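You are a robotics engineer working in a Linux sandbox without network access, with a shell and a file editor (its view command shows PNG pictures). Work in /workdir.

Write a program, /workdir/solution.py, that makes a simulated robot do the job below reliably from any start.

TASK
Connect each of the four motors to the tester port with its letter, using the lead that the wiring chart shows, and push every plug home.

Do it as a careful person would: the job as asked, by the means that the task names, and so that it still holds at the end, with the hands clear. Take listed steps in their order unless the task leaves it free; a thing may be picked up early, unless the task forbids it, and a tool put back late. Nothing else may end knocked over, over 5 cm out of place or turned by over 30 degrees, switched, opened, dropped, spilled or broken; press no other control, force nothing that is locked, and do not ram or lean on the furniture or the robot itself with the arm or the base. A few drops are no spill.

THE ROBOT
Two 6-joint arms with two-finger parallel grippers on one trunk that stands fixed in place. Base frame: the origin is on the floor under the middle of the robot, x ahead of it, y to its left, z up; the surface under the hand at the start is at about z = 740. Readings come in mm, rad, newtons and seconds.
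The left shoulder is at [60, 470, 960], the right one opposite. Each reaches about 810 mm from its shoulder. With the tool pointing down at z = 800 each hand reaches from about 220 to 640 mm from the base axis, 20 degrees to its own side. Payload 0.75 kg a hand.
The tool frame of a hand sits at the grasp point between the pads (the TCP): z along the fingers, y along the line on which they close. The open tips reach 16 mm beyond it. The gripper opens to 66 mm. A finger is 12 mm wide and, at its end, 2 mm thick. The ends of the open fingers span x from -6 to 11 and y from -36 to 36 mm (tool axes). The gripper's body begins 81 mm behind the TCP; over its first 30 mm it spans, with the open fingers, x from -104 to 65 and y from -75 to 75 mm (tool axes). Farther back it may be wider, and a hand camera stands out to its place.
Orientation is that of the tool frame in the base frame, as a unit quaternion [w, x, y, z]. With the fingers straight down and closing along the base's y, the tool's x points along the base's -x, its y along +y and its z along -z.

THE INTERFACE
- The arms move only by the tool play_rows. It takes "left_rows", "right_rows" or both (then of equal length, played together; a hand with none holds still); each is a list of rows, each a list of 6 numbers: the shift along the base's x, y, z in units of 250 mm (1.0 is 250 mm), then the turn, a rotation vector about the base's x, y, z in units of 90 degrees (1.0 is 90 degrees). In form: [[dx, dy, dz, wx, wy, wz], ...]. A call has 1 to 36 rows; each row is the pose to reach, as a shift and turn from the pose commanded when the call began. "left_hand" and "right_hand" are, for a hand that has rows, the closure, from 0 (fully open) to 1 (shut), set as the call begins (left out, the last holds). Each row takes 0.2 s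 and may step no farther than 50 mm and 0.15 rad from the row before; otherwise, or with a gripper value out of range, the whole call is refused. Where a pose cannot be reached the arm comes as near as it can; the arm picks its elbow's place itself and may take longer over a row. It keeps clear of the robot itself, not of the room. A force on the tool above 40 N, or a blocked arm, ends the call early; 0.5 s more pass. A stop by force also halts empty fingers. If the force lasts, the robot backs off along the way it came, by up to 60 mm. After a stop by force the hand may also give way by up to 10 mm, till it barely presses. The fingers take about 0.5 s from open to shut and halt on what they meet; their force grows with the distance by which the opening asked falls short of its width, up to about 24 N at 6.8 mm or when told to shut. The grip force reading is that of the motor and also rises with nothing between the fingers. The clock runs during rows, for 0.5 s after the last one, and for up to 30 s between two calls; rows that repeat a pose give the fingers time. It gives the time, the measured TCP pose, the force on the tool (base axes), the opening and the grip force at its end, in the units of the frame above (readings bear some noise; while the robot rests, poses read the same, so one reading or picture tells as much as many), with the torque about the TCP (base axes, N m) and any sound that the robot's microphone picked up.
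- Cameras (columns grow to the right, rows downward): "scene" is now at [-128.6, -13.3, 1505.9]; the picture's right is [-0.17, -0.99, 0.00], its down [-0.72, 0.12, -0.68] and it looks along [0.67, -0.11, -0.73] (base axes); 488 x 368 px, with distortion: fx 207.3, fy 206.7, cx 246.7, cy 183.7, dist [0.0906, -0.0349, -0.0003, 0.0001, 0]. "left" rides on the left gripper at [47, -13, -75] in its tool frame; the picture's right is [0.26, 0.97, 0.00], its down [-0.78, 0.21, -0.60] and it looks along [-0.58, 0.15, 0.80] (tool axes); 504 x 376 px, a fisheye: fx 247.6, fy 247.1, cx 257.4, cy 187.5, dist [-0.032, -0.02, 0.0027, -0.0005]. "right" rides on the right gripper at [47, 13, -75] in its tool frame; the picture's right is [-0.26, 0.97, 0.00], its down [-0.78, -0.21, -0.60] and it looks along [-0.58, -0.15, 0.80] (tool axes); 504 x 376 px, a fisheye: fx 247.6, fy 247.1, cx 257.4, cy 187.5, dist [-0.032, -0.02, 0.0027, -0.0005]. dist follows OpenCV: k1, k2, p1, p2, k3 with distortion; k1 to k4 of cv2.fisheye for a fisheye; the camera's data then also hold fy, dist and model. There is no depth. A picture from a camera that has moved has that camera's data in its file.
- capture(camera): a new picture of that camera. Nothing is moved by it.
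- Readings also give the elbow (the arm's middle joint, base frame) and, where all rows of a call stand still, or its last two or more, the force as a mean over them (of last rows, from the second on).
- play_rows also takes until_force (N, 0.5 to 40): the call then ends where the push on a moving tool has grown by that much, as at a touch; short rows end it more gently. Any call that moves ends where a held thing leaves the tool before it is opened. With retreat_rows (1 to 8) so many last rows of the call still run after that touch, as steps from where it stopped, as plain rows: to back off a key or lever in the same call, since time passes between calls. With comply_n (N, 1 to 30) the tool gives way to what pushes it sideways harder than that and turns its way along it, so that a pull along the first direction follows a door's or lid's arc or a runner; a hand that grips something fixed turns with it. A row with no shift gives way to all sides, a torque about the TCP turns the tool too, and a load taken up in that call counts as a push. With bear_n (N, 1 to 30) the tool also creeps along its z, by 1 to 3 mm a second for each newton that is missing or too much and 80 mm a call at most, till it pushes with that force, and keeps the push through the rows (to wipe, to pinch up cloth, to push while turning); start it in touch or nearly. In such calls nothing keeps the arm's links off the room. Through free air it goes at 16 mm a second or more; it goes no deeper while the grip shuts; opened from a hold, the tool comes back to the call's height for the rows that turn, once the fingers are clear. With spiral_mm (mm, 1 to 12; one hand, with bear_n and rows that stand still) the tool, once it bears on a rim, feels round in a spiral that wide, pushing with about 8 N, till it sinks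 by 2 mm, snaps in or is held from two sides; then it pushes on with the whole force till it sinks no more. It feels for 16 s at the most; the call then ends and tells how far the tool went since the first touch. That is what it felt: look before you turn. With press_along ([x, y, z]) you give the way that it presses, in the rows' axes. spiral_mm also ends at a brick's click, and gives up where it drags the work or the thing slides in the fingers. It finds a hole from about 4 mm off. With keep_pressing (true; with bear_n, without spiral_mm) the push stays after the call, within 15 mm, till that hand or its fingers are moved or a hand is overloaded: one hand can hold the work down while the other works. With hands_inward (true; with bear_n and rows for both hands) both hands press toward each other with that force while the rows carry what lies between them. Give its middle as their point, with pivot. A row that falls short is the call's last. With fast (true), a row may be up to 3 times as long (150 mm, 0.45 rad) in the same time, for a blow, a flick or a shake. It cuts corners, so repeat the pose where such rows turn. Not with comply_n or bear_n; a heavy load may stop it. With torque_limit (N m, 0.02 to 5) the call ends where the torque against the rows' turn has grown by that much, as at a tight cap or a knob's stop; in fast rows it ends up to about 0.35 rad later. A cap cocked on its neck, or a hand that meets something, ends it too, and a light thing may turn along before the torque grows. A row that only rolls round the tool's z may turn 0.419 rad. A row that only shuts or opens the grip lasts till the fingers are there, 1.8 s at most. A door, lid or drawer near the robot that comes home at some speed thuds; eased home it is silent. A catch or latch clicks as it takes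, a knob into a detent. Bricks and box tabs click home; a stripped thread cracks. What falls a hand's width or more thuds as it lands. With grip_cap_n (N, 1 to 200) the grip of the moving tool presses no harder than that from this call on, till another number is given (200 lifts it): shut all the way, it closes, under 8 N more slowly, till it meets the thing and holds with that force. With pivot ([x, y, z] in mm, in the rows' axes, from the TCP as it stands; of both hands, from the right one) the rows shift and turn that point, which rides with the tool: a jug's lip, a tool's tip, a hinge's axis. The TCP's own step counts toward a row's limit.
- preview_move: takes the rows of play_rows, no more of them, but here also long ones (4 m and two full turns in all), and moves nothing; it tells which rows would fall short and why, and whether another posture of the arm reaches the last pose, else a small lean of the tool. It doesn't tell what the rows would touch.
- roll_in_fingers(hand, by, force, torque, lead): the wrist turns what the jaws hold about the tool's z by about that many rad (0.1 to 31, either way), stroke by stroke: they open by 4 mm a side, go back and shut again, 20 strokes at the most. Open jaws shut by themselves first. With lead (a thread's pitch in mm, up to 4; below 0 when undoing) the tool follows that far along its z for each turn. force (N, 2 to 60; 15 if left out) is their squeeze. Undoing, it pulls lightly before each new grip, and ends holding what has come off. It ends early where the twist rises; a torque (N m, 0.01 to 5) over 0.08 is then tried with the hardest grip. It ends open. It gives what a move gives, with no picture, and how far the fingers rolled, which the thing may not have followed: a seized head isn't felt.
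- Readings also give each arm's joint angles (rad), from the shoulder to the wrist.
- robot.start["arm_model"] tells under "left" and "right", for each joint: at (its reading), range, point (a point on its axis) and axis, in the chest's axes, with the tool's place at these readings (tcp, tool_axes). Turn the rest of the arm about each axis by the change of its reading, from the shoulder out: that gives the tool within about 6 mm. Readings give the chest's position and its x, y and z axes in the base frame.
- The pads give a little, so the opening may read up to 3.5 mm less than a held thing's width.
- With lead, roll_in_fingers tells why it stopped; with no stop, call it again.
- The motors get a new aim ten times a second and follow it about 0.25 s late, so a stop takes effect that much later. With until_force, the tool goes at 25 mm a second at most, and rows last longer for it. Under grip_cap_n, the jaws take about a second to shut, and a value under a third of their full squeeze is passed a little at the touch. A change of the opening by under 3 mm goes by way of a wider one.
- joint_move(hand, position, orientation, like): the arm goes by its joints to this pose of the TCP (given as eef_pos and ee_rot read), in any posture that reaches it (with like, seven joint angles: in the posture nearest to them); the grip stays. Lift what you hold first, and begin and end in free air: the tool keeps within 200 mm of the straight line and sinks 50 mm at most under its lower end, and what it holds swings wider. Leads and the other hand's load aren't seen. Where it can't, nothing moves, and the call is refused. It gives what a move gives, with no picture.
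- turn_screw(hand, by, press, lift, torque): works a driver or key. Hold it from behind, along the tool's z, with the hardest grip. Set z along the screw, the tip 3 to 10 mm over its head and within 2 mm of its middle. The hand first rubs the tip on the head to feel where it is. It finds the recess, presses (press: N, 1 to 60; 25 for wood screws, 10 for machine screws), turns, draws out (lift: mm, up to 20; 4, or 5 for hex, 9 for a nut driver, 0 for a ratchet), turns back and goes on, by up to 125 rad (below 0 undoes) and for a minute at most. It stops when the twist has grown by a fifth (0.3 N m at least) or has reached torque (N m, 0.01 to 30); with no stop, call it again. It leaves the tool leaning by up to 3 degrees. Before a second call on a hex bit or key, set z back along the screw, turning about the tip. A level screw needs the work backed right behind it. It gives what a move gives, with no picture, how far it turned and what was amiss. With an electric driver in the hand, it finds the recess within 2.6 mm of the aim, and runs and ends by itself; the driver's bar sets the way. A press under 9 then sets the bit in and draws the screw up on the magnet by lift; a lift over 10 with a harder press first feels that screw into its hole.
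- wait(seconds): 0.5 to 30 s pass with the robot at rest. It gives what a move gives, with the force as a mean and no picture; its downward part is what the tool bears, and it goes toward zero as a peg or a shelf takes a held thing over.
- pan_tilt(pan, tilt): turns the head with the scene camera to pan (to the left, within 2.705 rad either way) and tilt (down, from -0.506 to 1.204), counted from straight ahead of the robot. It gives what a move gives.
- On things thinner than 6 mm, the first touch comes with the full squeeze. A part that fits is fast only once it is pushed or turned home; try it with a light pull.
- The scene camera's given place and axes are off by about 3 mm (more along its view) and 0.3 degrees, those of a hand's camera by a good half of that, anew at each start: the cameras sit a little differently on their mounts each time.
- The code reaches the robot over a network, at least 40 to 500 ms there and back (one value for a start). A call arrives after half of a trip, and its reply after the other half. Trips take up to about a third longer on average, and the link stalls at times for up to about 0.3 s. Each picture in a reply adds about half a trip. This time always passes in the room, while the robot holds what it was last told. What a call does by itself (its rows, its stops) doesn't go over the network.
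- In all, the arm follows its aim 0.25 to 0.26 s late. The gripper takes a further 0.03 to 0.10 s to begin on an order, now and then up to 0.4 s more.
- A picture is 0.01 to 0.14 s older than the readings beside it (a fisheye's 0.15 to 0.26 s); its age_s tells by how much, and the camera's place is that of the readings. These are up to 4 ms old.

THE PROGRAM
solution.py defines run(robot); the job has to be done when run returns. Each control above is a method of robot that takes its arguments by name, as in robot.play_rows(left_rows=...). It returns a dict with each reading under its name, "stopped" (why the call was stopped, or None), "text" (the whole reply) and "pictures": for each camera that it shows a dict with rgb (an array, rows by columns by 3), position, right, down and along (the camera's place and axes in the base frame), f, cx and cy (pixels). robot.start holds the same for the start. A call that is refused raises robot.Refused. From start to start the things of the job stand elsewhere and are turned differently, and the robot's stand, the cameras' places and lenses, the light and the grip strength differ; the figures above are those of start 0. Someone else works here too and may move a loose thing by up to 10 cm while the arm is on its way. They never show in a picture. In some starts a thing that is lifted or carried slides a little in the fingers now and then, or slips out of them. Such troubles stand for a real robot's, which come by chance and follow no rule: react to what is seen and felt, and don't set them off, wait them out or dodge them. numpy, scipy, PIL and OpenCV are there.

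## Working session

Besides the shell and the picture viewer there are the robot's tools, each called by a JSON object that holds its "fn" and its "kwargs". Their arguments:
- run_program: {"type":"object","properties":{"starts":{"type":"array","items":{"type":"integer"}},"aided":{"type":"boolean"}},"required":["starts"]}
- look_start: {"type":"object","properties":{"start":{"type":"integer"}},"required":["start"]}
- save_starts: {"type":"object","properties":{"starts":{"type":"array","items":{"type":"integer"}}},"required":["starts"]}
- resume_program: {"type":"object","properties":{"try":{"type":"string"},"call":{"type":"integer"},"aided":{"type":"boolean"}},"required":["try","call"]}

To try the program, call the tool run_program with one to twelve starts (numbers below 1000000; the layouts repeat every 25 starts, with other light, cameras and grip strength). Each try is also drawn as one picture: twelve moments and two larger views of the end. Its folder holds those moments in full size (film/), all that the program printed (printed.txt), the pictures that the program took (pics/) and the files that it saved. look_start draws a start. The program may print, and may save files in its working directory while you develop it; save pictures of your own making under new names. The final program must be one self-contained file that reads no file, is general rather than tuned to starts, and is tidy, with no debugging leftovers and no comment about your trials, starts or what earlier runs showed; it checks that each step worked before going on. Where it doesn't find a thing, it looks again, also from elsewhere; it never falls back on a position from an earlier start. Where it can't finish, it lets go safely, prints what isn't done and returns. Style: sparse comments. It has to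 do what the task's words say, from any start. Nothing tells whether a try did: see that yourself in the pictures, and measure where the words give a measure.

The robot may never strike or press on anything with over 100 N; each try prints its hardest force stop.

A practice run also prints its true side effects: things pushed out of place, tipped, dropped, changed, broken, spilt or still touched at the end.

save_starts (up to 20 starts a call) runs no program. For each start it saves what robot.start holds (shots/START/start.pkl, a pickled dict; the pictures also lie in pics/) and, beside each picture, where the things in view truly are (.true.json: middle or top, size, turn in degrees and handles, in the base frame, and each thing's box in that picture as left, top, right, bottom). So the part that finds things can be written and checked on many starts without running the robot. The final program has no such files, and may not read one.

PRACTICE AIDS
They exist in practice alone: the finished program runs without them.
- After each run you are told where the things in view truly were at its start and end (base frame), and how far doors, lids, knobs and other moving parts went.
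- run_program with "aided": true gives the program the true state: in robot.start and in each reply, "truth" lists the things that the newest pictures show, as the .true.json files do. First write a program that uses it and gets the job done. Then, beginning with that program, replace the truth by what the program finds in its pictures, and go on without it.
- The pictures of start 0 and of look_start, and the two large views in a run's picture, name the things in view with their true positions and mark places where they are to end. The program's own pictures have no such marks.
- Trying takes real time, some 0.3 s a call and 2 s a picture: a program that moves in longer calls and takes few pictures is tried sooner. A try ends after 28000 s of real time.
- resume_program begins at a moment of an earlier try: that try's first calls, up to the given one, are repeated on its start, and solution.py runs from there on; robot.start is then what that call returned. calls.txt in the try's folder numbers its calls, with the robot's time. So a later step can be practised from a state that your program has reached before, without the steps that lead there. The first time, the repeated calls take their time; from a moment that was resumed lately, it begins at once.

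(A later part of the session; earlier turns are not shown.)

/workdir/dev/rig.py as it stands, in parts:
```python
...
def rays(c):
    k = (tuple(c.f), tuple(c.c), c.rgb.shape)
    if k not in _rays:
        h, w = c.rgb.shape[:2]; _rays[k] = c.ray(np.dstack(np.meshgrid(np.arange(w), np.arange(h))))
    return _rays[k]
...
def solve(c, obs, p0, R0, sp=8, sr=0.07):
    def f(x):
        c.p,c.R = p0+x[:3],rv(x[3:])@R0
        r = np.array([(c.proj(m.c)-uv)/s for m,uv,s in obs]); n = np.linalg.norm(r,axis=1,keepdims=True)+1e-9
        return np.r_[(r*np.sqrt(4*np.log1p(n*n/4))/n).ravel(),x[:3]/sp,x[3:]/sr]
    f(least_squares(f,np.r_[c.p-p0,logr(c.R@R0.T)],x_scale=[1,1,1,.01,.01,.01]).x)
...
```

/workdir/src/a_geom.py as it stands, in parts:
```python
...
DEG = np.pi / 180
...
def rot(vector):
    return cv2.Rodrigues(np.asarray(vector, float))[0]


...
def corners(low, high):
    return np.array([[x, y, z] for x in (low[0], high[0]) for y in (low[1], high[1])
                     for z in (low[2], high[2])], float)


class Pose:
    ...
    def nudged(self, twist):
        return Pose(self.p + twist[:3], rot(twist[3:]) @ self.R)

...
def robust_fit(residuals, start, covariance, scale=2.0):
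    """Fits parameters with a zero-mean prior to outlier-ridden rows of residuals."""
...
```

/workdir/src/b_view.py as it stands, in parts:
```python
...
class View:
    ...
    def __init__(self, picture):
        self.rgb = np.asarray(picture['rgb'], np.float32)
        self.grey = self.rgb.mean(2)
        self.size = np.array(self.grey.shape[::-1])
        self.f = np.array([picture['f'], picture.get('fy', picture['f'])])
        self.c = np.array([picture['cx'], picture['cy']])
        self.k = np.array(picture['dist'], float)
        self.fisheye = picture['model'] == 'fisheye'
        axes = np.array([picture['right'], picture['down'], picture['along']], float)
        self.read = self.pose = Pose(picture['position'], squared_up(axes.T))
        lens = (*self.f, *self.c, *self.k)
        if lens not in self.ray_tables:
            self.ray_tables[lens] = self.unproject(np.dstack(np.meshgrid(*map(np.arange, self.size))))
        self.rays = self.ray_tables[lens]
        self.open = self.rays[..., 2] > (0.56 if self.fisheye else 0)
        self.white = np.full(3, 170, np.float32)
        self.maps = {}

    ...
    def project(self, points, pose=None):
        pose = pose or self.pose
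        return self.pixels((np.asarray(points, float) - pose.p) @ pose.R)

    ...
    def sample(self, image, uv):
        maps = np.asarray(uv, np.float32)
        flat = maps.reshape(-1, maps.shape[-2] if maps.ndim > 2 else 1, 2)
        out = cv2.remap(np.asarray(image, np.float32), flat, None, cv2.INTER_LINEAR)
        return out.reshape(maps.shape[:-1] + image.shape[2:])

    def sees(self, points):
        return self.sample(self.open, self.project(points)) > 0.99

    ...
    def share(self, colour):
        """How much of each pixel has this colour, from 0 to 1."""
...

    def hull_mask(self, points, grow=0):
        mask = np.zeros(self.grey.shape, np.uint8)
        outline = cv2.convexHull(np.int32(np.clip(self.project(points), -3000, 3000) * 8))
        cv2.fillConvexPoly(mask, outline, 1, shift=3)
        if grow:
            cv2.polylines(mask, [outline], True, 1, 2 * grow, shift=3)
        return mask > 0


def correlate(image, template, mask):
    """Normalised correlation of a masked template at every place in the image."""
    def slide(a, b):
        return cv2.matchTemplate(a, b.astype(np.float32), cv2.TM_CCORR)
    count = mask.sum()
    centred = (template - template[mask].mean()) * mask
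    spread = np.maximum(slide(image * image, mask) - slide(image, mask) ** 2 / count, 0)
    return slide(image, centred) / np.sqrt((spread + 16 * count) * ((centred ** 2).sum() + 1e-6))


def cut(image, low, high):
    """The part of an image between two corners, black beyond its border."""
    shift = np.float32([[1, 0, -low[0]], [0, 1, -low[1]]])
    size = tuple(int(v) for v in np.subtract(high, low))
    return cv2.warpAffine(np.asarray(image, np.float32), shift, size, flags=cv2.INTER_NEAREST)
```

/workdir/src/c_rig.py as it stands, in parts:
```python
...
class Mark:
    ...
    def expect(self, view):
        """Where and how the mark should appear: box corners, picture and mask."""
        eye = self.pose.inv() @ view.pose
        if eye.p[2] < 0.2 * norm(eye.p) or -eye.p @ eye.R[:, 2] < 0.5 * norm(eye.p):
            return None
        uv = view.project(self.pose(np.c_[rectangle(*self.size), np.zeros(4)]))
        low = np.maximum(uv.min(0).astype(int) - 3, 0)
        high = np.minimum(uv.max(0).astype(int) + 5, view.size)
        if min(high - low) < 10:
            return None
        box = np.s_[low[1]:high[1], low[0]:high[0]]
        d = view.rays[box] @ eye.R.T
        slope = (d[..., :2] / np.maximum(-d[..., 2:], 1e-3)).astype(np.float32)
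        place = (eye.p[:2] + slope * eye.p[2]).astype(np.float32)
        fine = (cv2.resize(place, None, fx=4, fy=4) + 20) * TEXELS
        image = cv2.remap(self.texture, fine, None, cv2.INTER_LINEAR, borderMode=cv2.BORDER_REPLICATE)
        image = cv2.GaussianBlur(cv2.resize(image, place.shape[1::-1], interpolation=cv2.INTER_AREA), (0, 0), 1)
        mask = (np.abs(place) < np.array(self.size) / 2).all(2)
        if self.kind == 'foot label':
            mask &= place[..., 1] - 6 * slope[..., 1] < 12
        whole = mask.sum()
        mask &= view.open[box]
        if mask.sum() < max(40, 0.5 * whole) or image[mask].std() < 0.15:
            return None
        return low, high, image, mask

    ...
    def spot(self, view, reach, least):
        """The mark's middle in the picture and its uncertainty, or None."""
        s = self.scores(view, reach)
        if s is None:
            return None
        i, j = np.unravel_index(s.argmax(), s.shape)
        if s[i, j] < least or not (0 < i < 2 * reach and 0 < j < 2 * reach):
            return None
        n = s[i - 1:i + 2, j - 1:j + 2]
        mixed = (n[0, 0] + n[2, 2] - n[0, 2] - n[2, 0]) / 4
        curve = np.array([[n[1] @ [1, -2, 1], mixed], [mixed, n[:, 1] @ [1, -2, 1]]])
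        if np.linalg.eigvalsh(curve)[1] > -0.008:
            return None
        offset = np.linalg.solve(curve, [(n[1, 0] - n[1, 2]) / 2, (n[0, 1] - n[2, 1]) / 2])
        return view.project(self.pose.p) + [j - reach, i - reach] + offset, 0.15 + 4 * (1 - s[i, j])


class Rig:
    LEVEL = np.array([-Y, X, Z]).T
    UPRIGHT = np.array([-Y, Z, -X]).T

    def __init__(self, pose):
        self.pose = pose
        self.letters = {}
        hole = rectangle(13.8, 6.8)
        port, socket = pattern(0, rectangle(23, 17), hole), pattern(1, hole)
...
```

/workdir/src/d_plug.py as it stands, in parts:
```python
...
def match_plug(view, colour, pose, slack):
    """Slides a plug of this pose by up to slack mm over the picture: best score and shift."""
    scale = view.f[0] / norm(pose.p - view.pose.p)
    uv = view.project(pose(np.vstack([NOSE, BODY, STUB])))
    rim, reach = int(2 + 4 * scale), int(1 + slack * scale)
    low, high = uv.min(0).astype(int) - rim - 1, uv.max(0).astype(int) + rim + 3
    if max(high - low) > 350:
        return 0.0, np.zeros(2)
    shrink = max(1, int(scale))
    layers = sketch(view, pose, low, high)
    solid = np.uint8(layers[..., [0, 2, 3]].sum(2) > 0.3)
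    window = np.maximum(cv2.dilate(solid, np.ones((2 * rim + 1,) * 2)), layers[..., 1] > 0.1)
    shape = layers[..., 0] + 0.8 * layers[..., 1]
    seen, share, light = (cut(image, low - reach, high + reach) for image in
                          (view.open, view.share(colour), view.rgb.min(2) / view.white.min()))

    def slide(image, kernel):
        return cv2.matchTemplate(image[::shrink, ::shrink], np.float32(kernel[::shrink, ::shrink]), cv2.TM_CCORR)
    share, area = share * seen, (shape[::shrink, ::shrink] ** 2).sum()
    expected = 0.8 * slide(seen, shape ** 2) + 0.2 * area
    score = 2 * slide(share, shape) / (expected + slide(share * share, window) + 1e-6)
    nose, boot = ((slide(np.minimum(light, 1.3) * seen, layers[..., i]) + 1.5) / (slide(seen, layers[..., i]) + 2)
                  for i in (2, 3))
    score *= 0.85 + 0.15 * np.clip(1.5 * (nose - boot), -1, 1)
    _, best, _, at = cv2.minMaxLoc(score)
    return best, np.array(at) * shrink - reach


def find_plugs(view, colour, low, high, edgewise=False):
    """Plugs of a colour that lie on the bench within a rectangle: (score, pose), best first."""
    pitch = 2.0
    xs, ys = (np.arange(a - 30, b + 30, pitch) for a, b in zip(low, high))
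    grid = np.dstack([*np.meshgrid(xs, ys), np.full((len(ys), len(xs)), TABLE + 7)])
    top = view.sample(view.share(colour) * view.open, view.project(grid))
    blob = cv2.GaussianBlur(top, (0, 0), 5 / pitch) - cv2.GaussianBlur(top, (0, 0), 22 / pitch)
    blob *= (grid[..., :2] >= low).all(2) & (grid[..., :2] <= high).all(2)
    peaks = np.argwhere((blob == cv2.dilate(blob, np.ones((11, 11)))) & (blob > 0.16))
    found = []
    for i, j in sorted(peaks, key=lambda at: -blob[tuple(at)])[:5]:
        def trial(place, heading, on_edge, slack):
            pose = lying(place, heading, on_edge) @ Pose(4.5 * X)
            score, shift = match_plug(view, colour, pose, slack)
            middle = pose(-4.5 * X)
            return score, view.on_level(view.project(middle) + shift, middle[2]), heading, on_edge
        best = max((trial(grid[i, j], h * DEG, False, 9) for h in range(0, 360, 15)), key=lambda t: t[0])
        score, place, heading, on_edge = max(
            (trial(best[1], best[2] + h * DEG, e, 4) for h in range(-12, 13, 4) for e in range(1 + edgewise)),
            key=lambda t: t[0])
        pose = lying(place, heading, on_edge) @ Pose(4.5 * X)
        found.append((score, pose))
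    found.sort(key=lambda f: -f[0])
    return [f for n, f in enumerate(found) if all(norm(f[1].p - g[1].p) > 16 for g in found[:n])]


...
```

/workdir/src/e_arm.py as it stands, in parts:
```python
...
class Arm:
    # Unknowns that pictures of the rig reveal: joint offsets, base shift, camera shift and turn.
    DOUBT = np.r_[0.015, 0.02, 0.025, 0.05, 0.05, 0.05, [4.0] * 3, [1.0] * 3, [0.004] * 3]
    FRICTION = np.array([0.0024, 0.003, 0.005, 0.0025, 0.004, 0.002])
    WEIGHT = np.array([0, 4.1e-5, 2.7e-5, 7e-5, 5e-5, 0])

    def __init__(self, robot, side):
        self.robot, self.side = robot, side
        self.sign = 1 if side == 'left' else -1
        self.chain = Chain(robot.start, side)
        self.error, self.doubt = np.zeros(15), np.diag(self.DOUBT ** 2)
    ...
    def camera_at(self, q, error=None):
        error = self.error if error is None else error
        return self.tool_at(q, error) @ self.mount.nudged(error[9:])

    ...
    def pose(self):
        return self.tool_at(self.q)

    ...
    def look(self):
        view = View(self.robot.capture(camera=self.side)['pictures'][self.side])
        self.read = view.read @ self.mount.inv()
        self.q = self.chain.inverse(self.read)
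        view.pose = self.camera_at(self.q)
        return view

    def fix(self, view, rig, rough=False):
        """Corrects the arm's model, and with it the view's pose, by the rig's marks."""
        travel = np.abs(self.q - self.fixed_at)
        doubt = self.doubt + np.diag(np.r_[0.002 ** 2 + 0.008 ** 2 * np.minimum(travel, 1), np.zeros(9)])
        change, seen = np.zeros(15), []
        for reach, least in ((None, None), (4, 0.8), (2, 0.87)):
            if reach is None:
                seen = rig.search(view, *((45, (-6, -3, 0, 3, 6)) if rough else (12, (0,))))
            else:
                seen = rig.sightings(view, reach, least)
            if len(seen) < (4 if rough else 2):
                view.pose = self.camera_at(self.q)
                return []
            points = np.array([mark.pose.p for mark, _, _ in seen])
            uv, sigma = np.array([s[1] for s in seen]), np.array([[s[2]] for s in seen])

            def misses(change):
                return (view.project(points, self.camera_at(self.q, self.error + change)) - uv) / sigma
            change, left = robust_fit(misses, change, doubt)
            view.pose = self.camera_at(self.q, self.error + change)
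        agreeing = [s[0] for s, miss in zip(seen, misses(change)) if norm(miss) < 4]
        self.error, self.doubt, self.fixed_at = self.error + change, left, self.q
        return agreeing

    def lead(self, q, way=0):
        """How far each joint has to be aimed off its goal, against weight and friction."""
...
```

View /workdir/v/m.png

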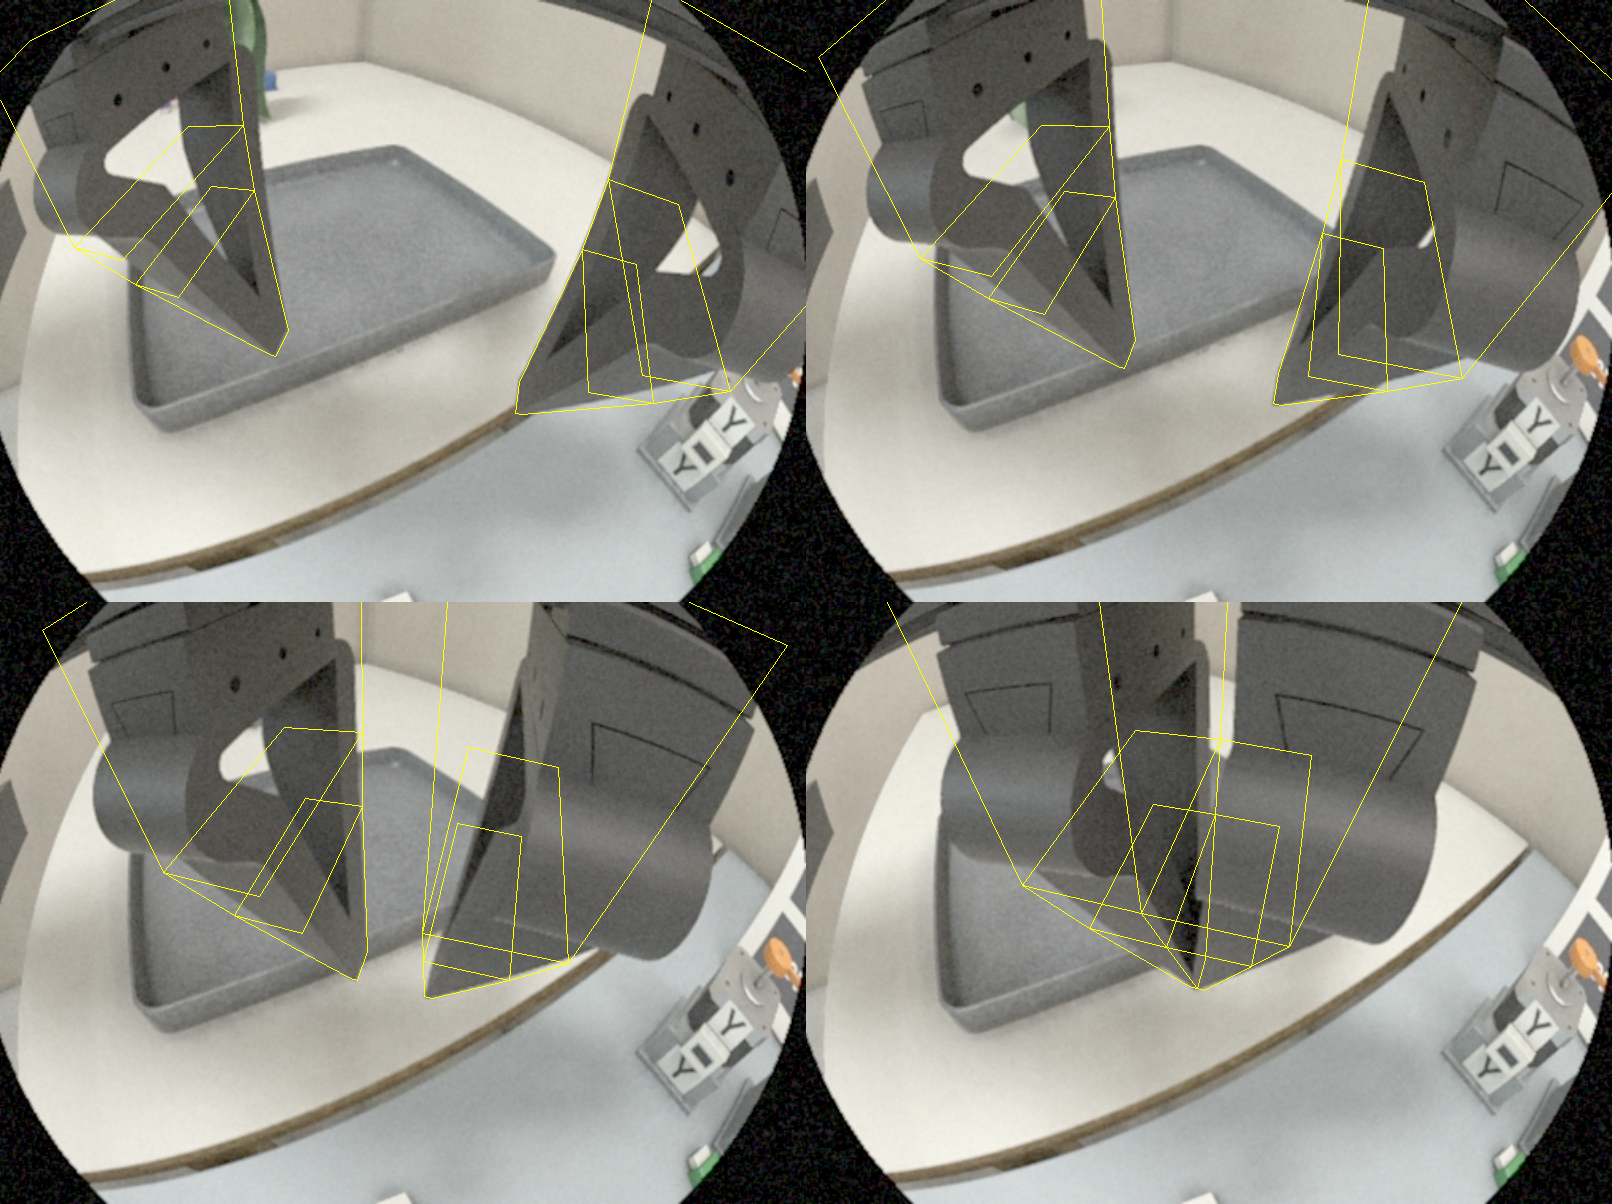

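```bash
cd /workdir && python3 - <<'E'
s=open('src/b_view.py').read()
s=s.replace("self.open = self.rays[..., 2] > (0.56 if self.fisheye else 0)","self.open = self.clear = self.rays[..., 2] > (0.56 if self.fisheye else 0)")
s=s.replace("return self.sample(self.open, self.project(points)) > 0.99","return self.sample(self.clear, self.project(points)) > 0.99")
a=s.index("    def hull_mask"); b=s.index("def correlate")
s=s[:a]+'''    def silhouette(self, solids, grow=0, pose=None):
        """The pixels that convex solids, each given by its corners, cover."""
        mask = np.zeros(self.grey.shape, np.uint8)
        for points in solids:
            hull = cv2.convexHull(np.int32(np.clip(self.project(points, pose), -3000, 3000) * 8))
            cv2.fillConvexPoly(mask, hull, 1, shift=3)
            if grow:
                cv2.polylines(mask, [hull], True, 1, 2 * grow, shift=3)
        return mask > 0

    def hide(self, solids, grow=3):
        self.clear = self.clear & ~self.silhouette(solids, grow)


'''+s[b:]
s=s.replace('''def cut(image''','''def summit(scores, least):
    """The best place in a map of scores, to a fraction of a pixel from its middle, and its score."""
    i, j = np.unravel_index(scores.argmax(), scores.shape)
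    n = scores[max(i - 1, 0):i + 2, max(j - 1, 0):j + 2]
    if scores[i, j] < least or n.shape != (3, 3):
        return None
    mixed = (n[0, 0] + n[2, 2] - n[0, 2] - n[2, 0]) / 4
    curve = np.array([[n[1] @ [1, -2, 1], mixed], [mixed, n[:, 1] @ [1, -2, 1]]])
    if np.linalg.eigvalsh(curve)[1] > -0.003:
        return None
    offset = np.linalg.solve(curve, [(n[1, 0] - n[1, 2]) / 2, (n[0, 1] - n[2, 1]) / 2])
    return np.array([j, i]) - len(scores) // 2 + np.clip(offset, -1, 1), scores[i, j]


def cut(image''')
open('src/b_view.py','w').write(s)
s=open('src/c_rig.py').read()
a=s.index("        s = self.scores(view, reach)\n        if s is None"); b=s.index("class Rig")
s=s[:a]+'''        scores = self.scores(view, reach)
        best = None if scores is None else summit(scores, least)
        return best and (view.project(self.pose.p) + best[0], 0.15 + 4 * (1 - best[1]))


'''+s[b:]
s=s.replace("mask &= view.open[box]","mask &= view.clear[box]")
open('src/c_rig.py','w').write(s)
s=open('src/d_plug.py').read()
s=s.replace("(view.open, view.share(colour), view.rgb","(view.clear, view.share(colour), view.rgb").replace("view.share(colour) * view.open","view.share(colour) * view.clear")
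open('src/d_plug.py','w').write(s)
s=open('src/e_arm.py').read()
s='''# Sections through a finger: place along the tool's z, extent in x, thickness.
FINGER = [(16, -2, 7, 2), (-30, -7, 21, 11), (-44, -8, 26, 15), (-50, -9, 32, 19), (-58, -9, 32, 20),
          (-81, -12, 29, 23)]
TIP = np.array([7.0, 0, 16])
DOWN = np.diag([-1.0, 1, -1])


def fingers(opening):
    """Both fingers as convex pieces, in the tool's axes."""
    sections = [corners((x0, opening / 2, z), (x1, opening / 2 + thick, z))[::2] for z, x0, x1, thick in FINGER]
    return [np.vstack(pair) * [1, side, 1] for pair in zip(sections, sections[1:]) for side in (-1, 1)]


def pointing(place, yaw=0, pitch=0):
    return Pose(place, rot(Z * yaw * DEG) @ rot(-Y * pitch * DEG) @ DOWN)


'''+s
s=s.replace("[4.0] * 3, [1.0] * 3, [0.004] * 3]","[4.0] * 3, [1.6] * 3, [0.004] * 3]")
s=s.replace('''        view.pose = self.camera_at(self.q)
        return view
''','''        view.pose = self.camera_at(self.q)
        view.hide([self.pose(piece) for piece in fingers(self.opening)])
        return view

    def find_tips(self, view):
        """Corrects the camera's place on the hand by where the fingertips appear."""
        eye = self.mount.nudged(self.error[9:])
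        shape = cv2.GaussianBlur(1 - np.float32(view.silhouette(fingers(self.opening), pose=eye)), (0, 0), 1.2)
        rim = cv2.GaussianBlur(shape * (1 - shape), (0, 0), 1.5) > 0.01
        tips, seen = [], []
        for tip in (TIP + Y * self.opening / 2, TIP - Y * self.opening / 2):
            uv = view.project(tip, eye)
            low, high = np.int32(uv) - 24, np.int32(uv) + 24
            scores = correlate(np.sqrt(cut(view.grey, low - 14, high + 14)) * 20, cut(shape, low, high),
                               cut(rim, low, high) > 0)
            if best := summit(scores, 0.85):
                tips.append(tip)
                seen.append(uv + best[0])
        if len(tips) < 2:
            return False

        def misses(change):
            return (view.project(tips, self.mount.nudged((self.error + change)[9:])) - seen) / 0.5
        change, self.doubt = robust_fit(misses, np.zeros(15), self.doubt)
        self.error = self.error + change
        view.pose = self.camera_at(self.q)
        return True
''')
open('src/e_arm.py','w').write(s)
E
cat > dev/t10.py <<'E'
exec(open('/workdir/dev/lib.py').read())
ims=[]
for s in range(20):
  S=start(s)
  for side in ('left','right'):
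    class F:
        start=S
        def capture(s,camera): return S
    A=Arm(F(),side); v=A.look(); ok=A.find_tips(v); e=A.error[9:12].copy(); v=A.look(); ok2=A.find_tips(v); print(s,side,ok,ok2,e,A.error[9:12],A.error[12:]/DEG)
    if s in (1,2,3):
        v=A.look(); im=np.uint8(255*(v.rgb/255)**0.5)[...,::-1].copy(); im[(cv2.morphologyEx(np.uint8(v.clear),cv2.MORPH_GRADIENT,np.ones((2,2))))>0]=(0,255,255); ims.append(im[::-1,::-1])
cv2.imwrite('v/m.png',np.vstack([np.hstack(ims[0::2]),np.hstack(ims[1::2])]))
E
python3 dev/t10.py
```

```text
0 left False False [0. 0. 0.] [0. 0. 0.] [0. 0. 0.]
0 right False False [0. 0. 0.] [0. 0. 0.] [0. 0. 0.]
1 left False False [0. 0. 0.] [0. 0. 0.] [0. 0. 0.]
1 right True True [-1.63  0.58  0.96] [-1.66  0.58  1.01] [-0.15 -0.04  0.26]
2 left True True [-3.37  1.44  5.29] [-3.51  1.5   5.61] [ 0.02 -0.03 -0.06]
2 right True True [-1.05  0.33 -1.08] [-0.98  0.36 -1.13] [-0.04 -0.05  0.07]
3 left True True [-4.4  -0.13  2.35] [-4.36 -0.15  2.43] [ 0.11 -0.11 -0.17]
3 right True True [-2.5  -1.38 -0.53] [-2.51 -1.39 -0.47] [-0.01 -0.09  0.16]
4 left False False [0. 0. 0.] [0. 0. 0.] [0. 0. 0.]
4 right False False [0. 0. 0.] [0. 0. 0.] [0. 0. 0.]
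5 left True True [ 0.11 -0.77  1.18] [ 0.07 -0.76  1.18] [ 0.1   0.02 -0.13]
5 right True True [-1.84  0.96  0.16] [-1.83  0.97  0.2 ] [-0.06 -0.06  0.03]
6 left True True [-0.88  1.47  1.98] [-0.97  1.51  2.11] [ 0.11 -0.   -0.34]
6 right False False [0. 0. 0.] [0. 0. 0.] [0. 0. 0.]
7 left True True [-1.91  0.27  1.66] [-1.94  0.25  1.8 ] [ 0.09 -0.04 -0.18]
7 right False False [0. 0. 0.] [0. 0. 0.] [0. 0. 0.]
8 left True True [-2.1   0.61  2.01] [-2.11  0.64  2.09] [ 0.05 -0.04 -0.12]
8 right False False [0. 0. 0.] [0. 0. 0.] [0. 0. 0.]
9 left True True [ 0.18 -0.5  -0.24] [ 0.19 -0.51 -0.35] [ 0.08  0.   -0.14]
9 right False False [0. 0. 0.] [0. 0. 0.] [0. 0. 0.]
10 left True True [ 0.16  1.32 -1.52] [ 0.19  1.3  -1.59] [-0.01 -0.02 -0.14]
10 right True True [-0.31 -0.64 -2.21] [-0.23 -0.62 -2.32] [-0.04 -0.04  0.21]
11 left False False [0. 0. 0.] [0. 0. 0.] [0. 0. 0.]
11 right True True [-0.17  1.85 -2.08] [-0.1   1.88 -2.26] [-0.13 -0.04  0.16]
12 left False False [0. 0. 0.] [0. 0. 0.] [0. 0. 0.]
12 right True True [-1.45  0.52 -0.74] [-1.43  0.54 -0.82] [-0.11 -0.06  0.22]
13 left True True [-0.61  0.45  1.07] [-0.64  0.46  1.08] [ 0.04 -0.01 -0.12]
13 right False False [0. 0. 0.] [0. 0. 0.] [0. 0. 0.]
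14 left True False [-2.25  0.82  0.57] [-2.25  0.82  0.57] [ 0.04 -0.07 -0.16]
14 right False False [0. 0. 0.] [0. 0. 0.] [0. 0. 0.]
15 left True True [-3.44  1.7   3.72] [-3.53  1.74  4.04] [ 0.02 -0.06 -0.11]
15 right True True [-1.21 -2.8   0.86] [-1.22 -2.84  0.95] [ 0.05 -0.03  0.14]
16 left True True [ 0.57  0.68 -1.55] [ 0.62  0.68 -1.66] [ 0.   -0.   -0.11]
16 right True True [-2.13  1.67  2.16] [-2.23  1.71  2.4 ] [-0.17 -0.04  0.17]
17 left True True [-3.54 -0.38  0.45] [-3.49 -0.39  0.49] [ 0.06 -0.11 -0.06]
17 right False False [0. 0. 0.] [0. 0. 0.] [0. 0. 0.]
18 left True True [ 0.95 -0.18 -0.21] [ 0.92 -0.19 -0.25] [ 0.05  0.03 -0.12]
18 right True True [ 1.19  2.19 -2.82] [ 1.28  2.25 -2.98] [-0.08 -0.    0.05]
19 left True True [-1.14 -0.55  1.71] [-1.21 -0.54  1.77] [ 0.09 -0.01 -0.1 ]
19 right False False [0. 0. 0.] [0. 0. 0.] [0. 0. 0.]
```

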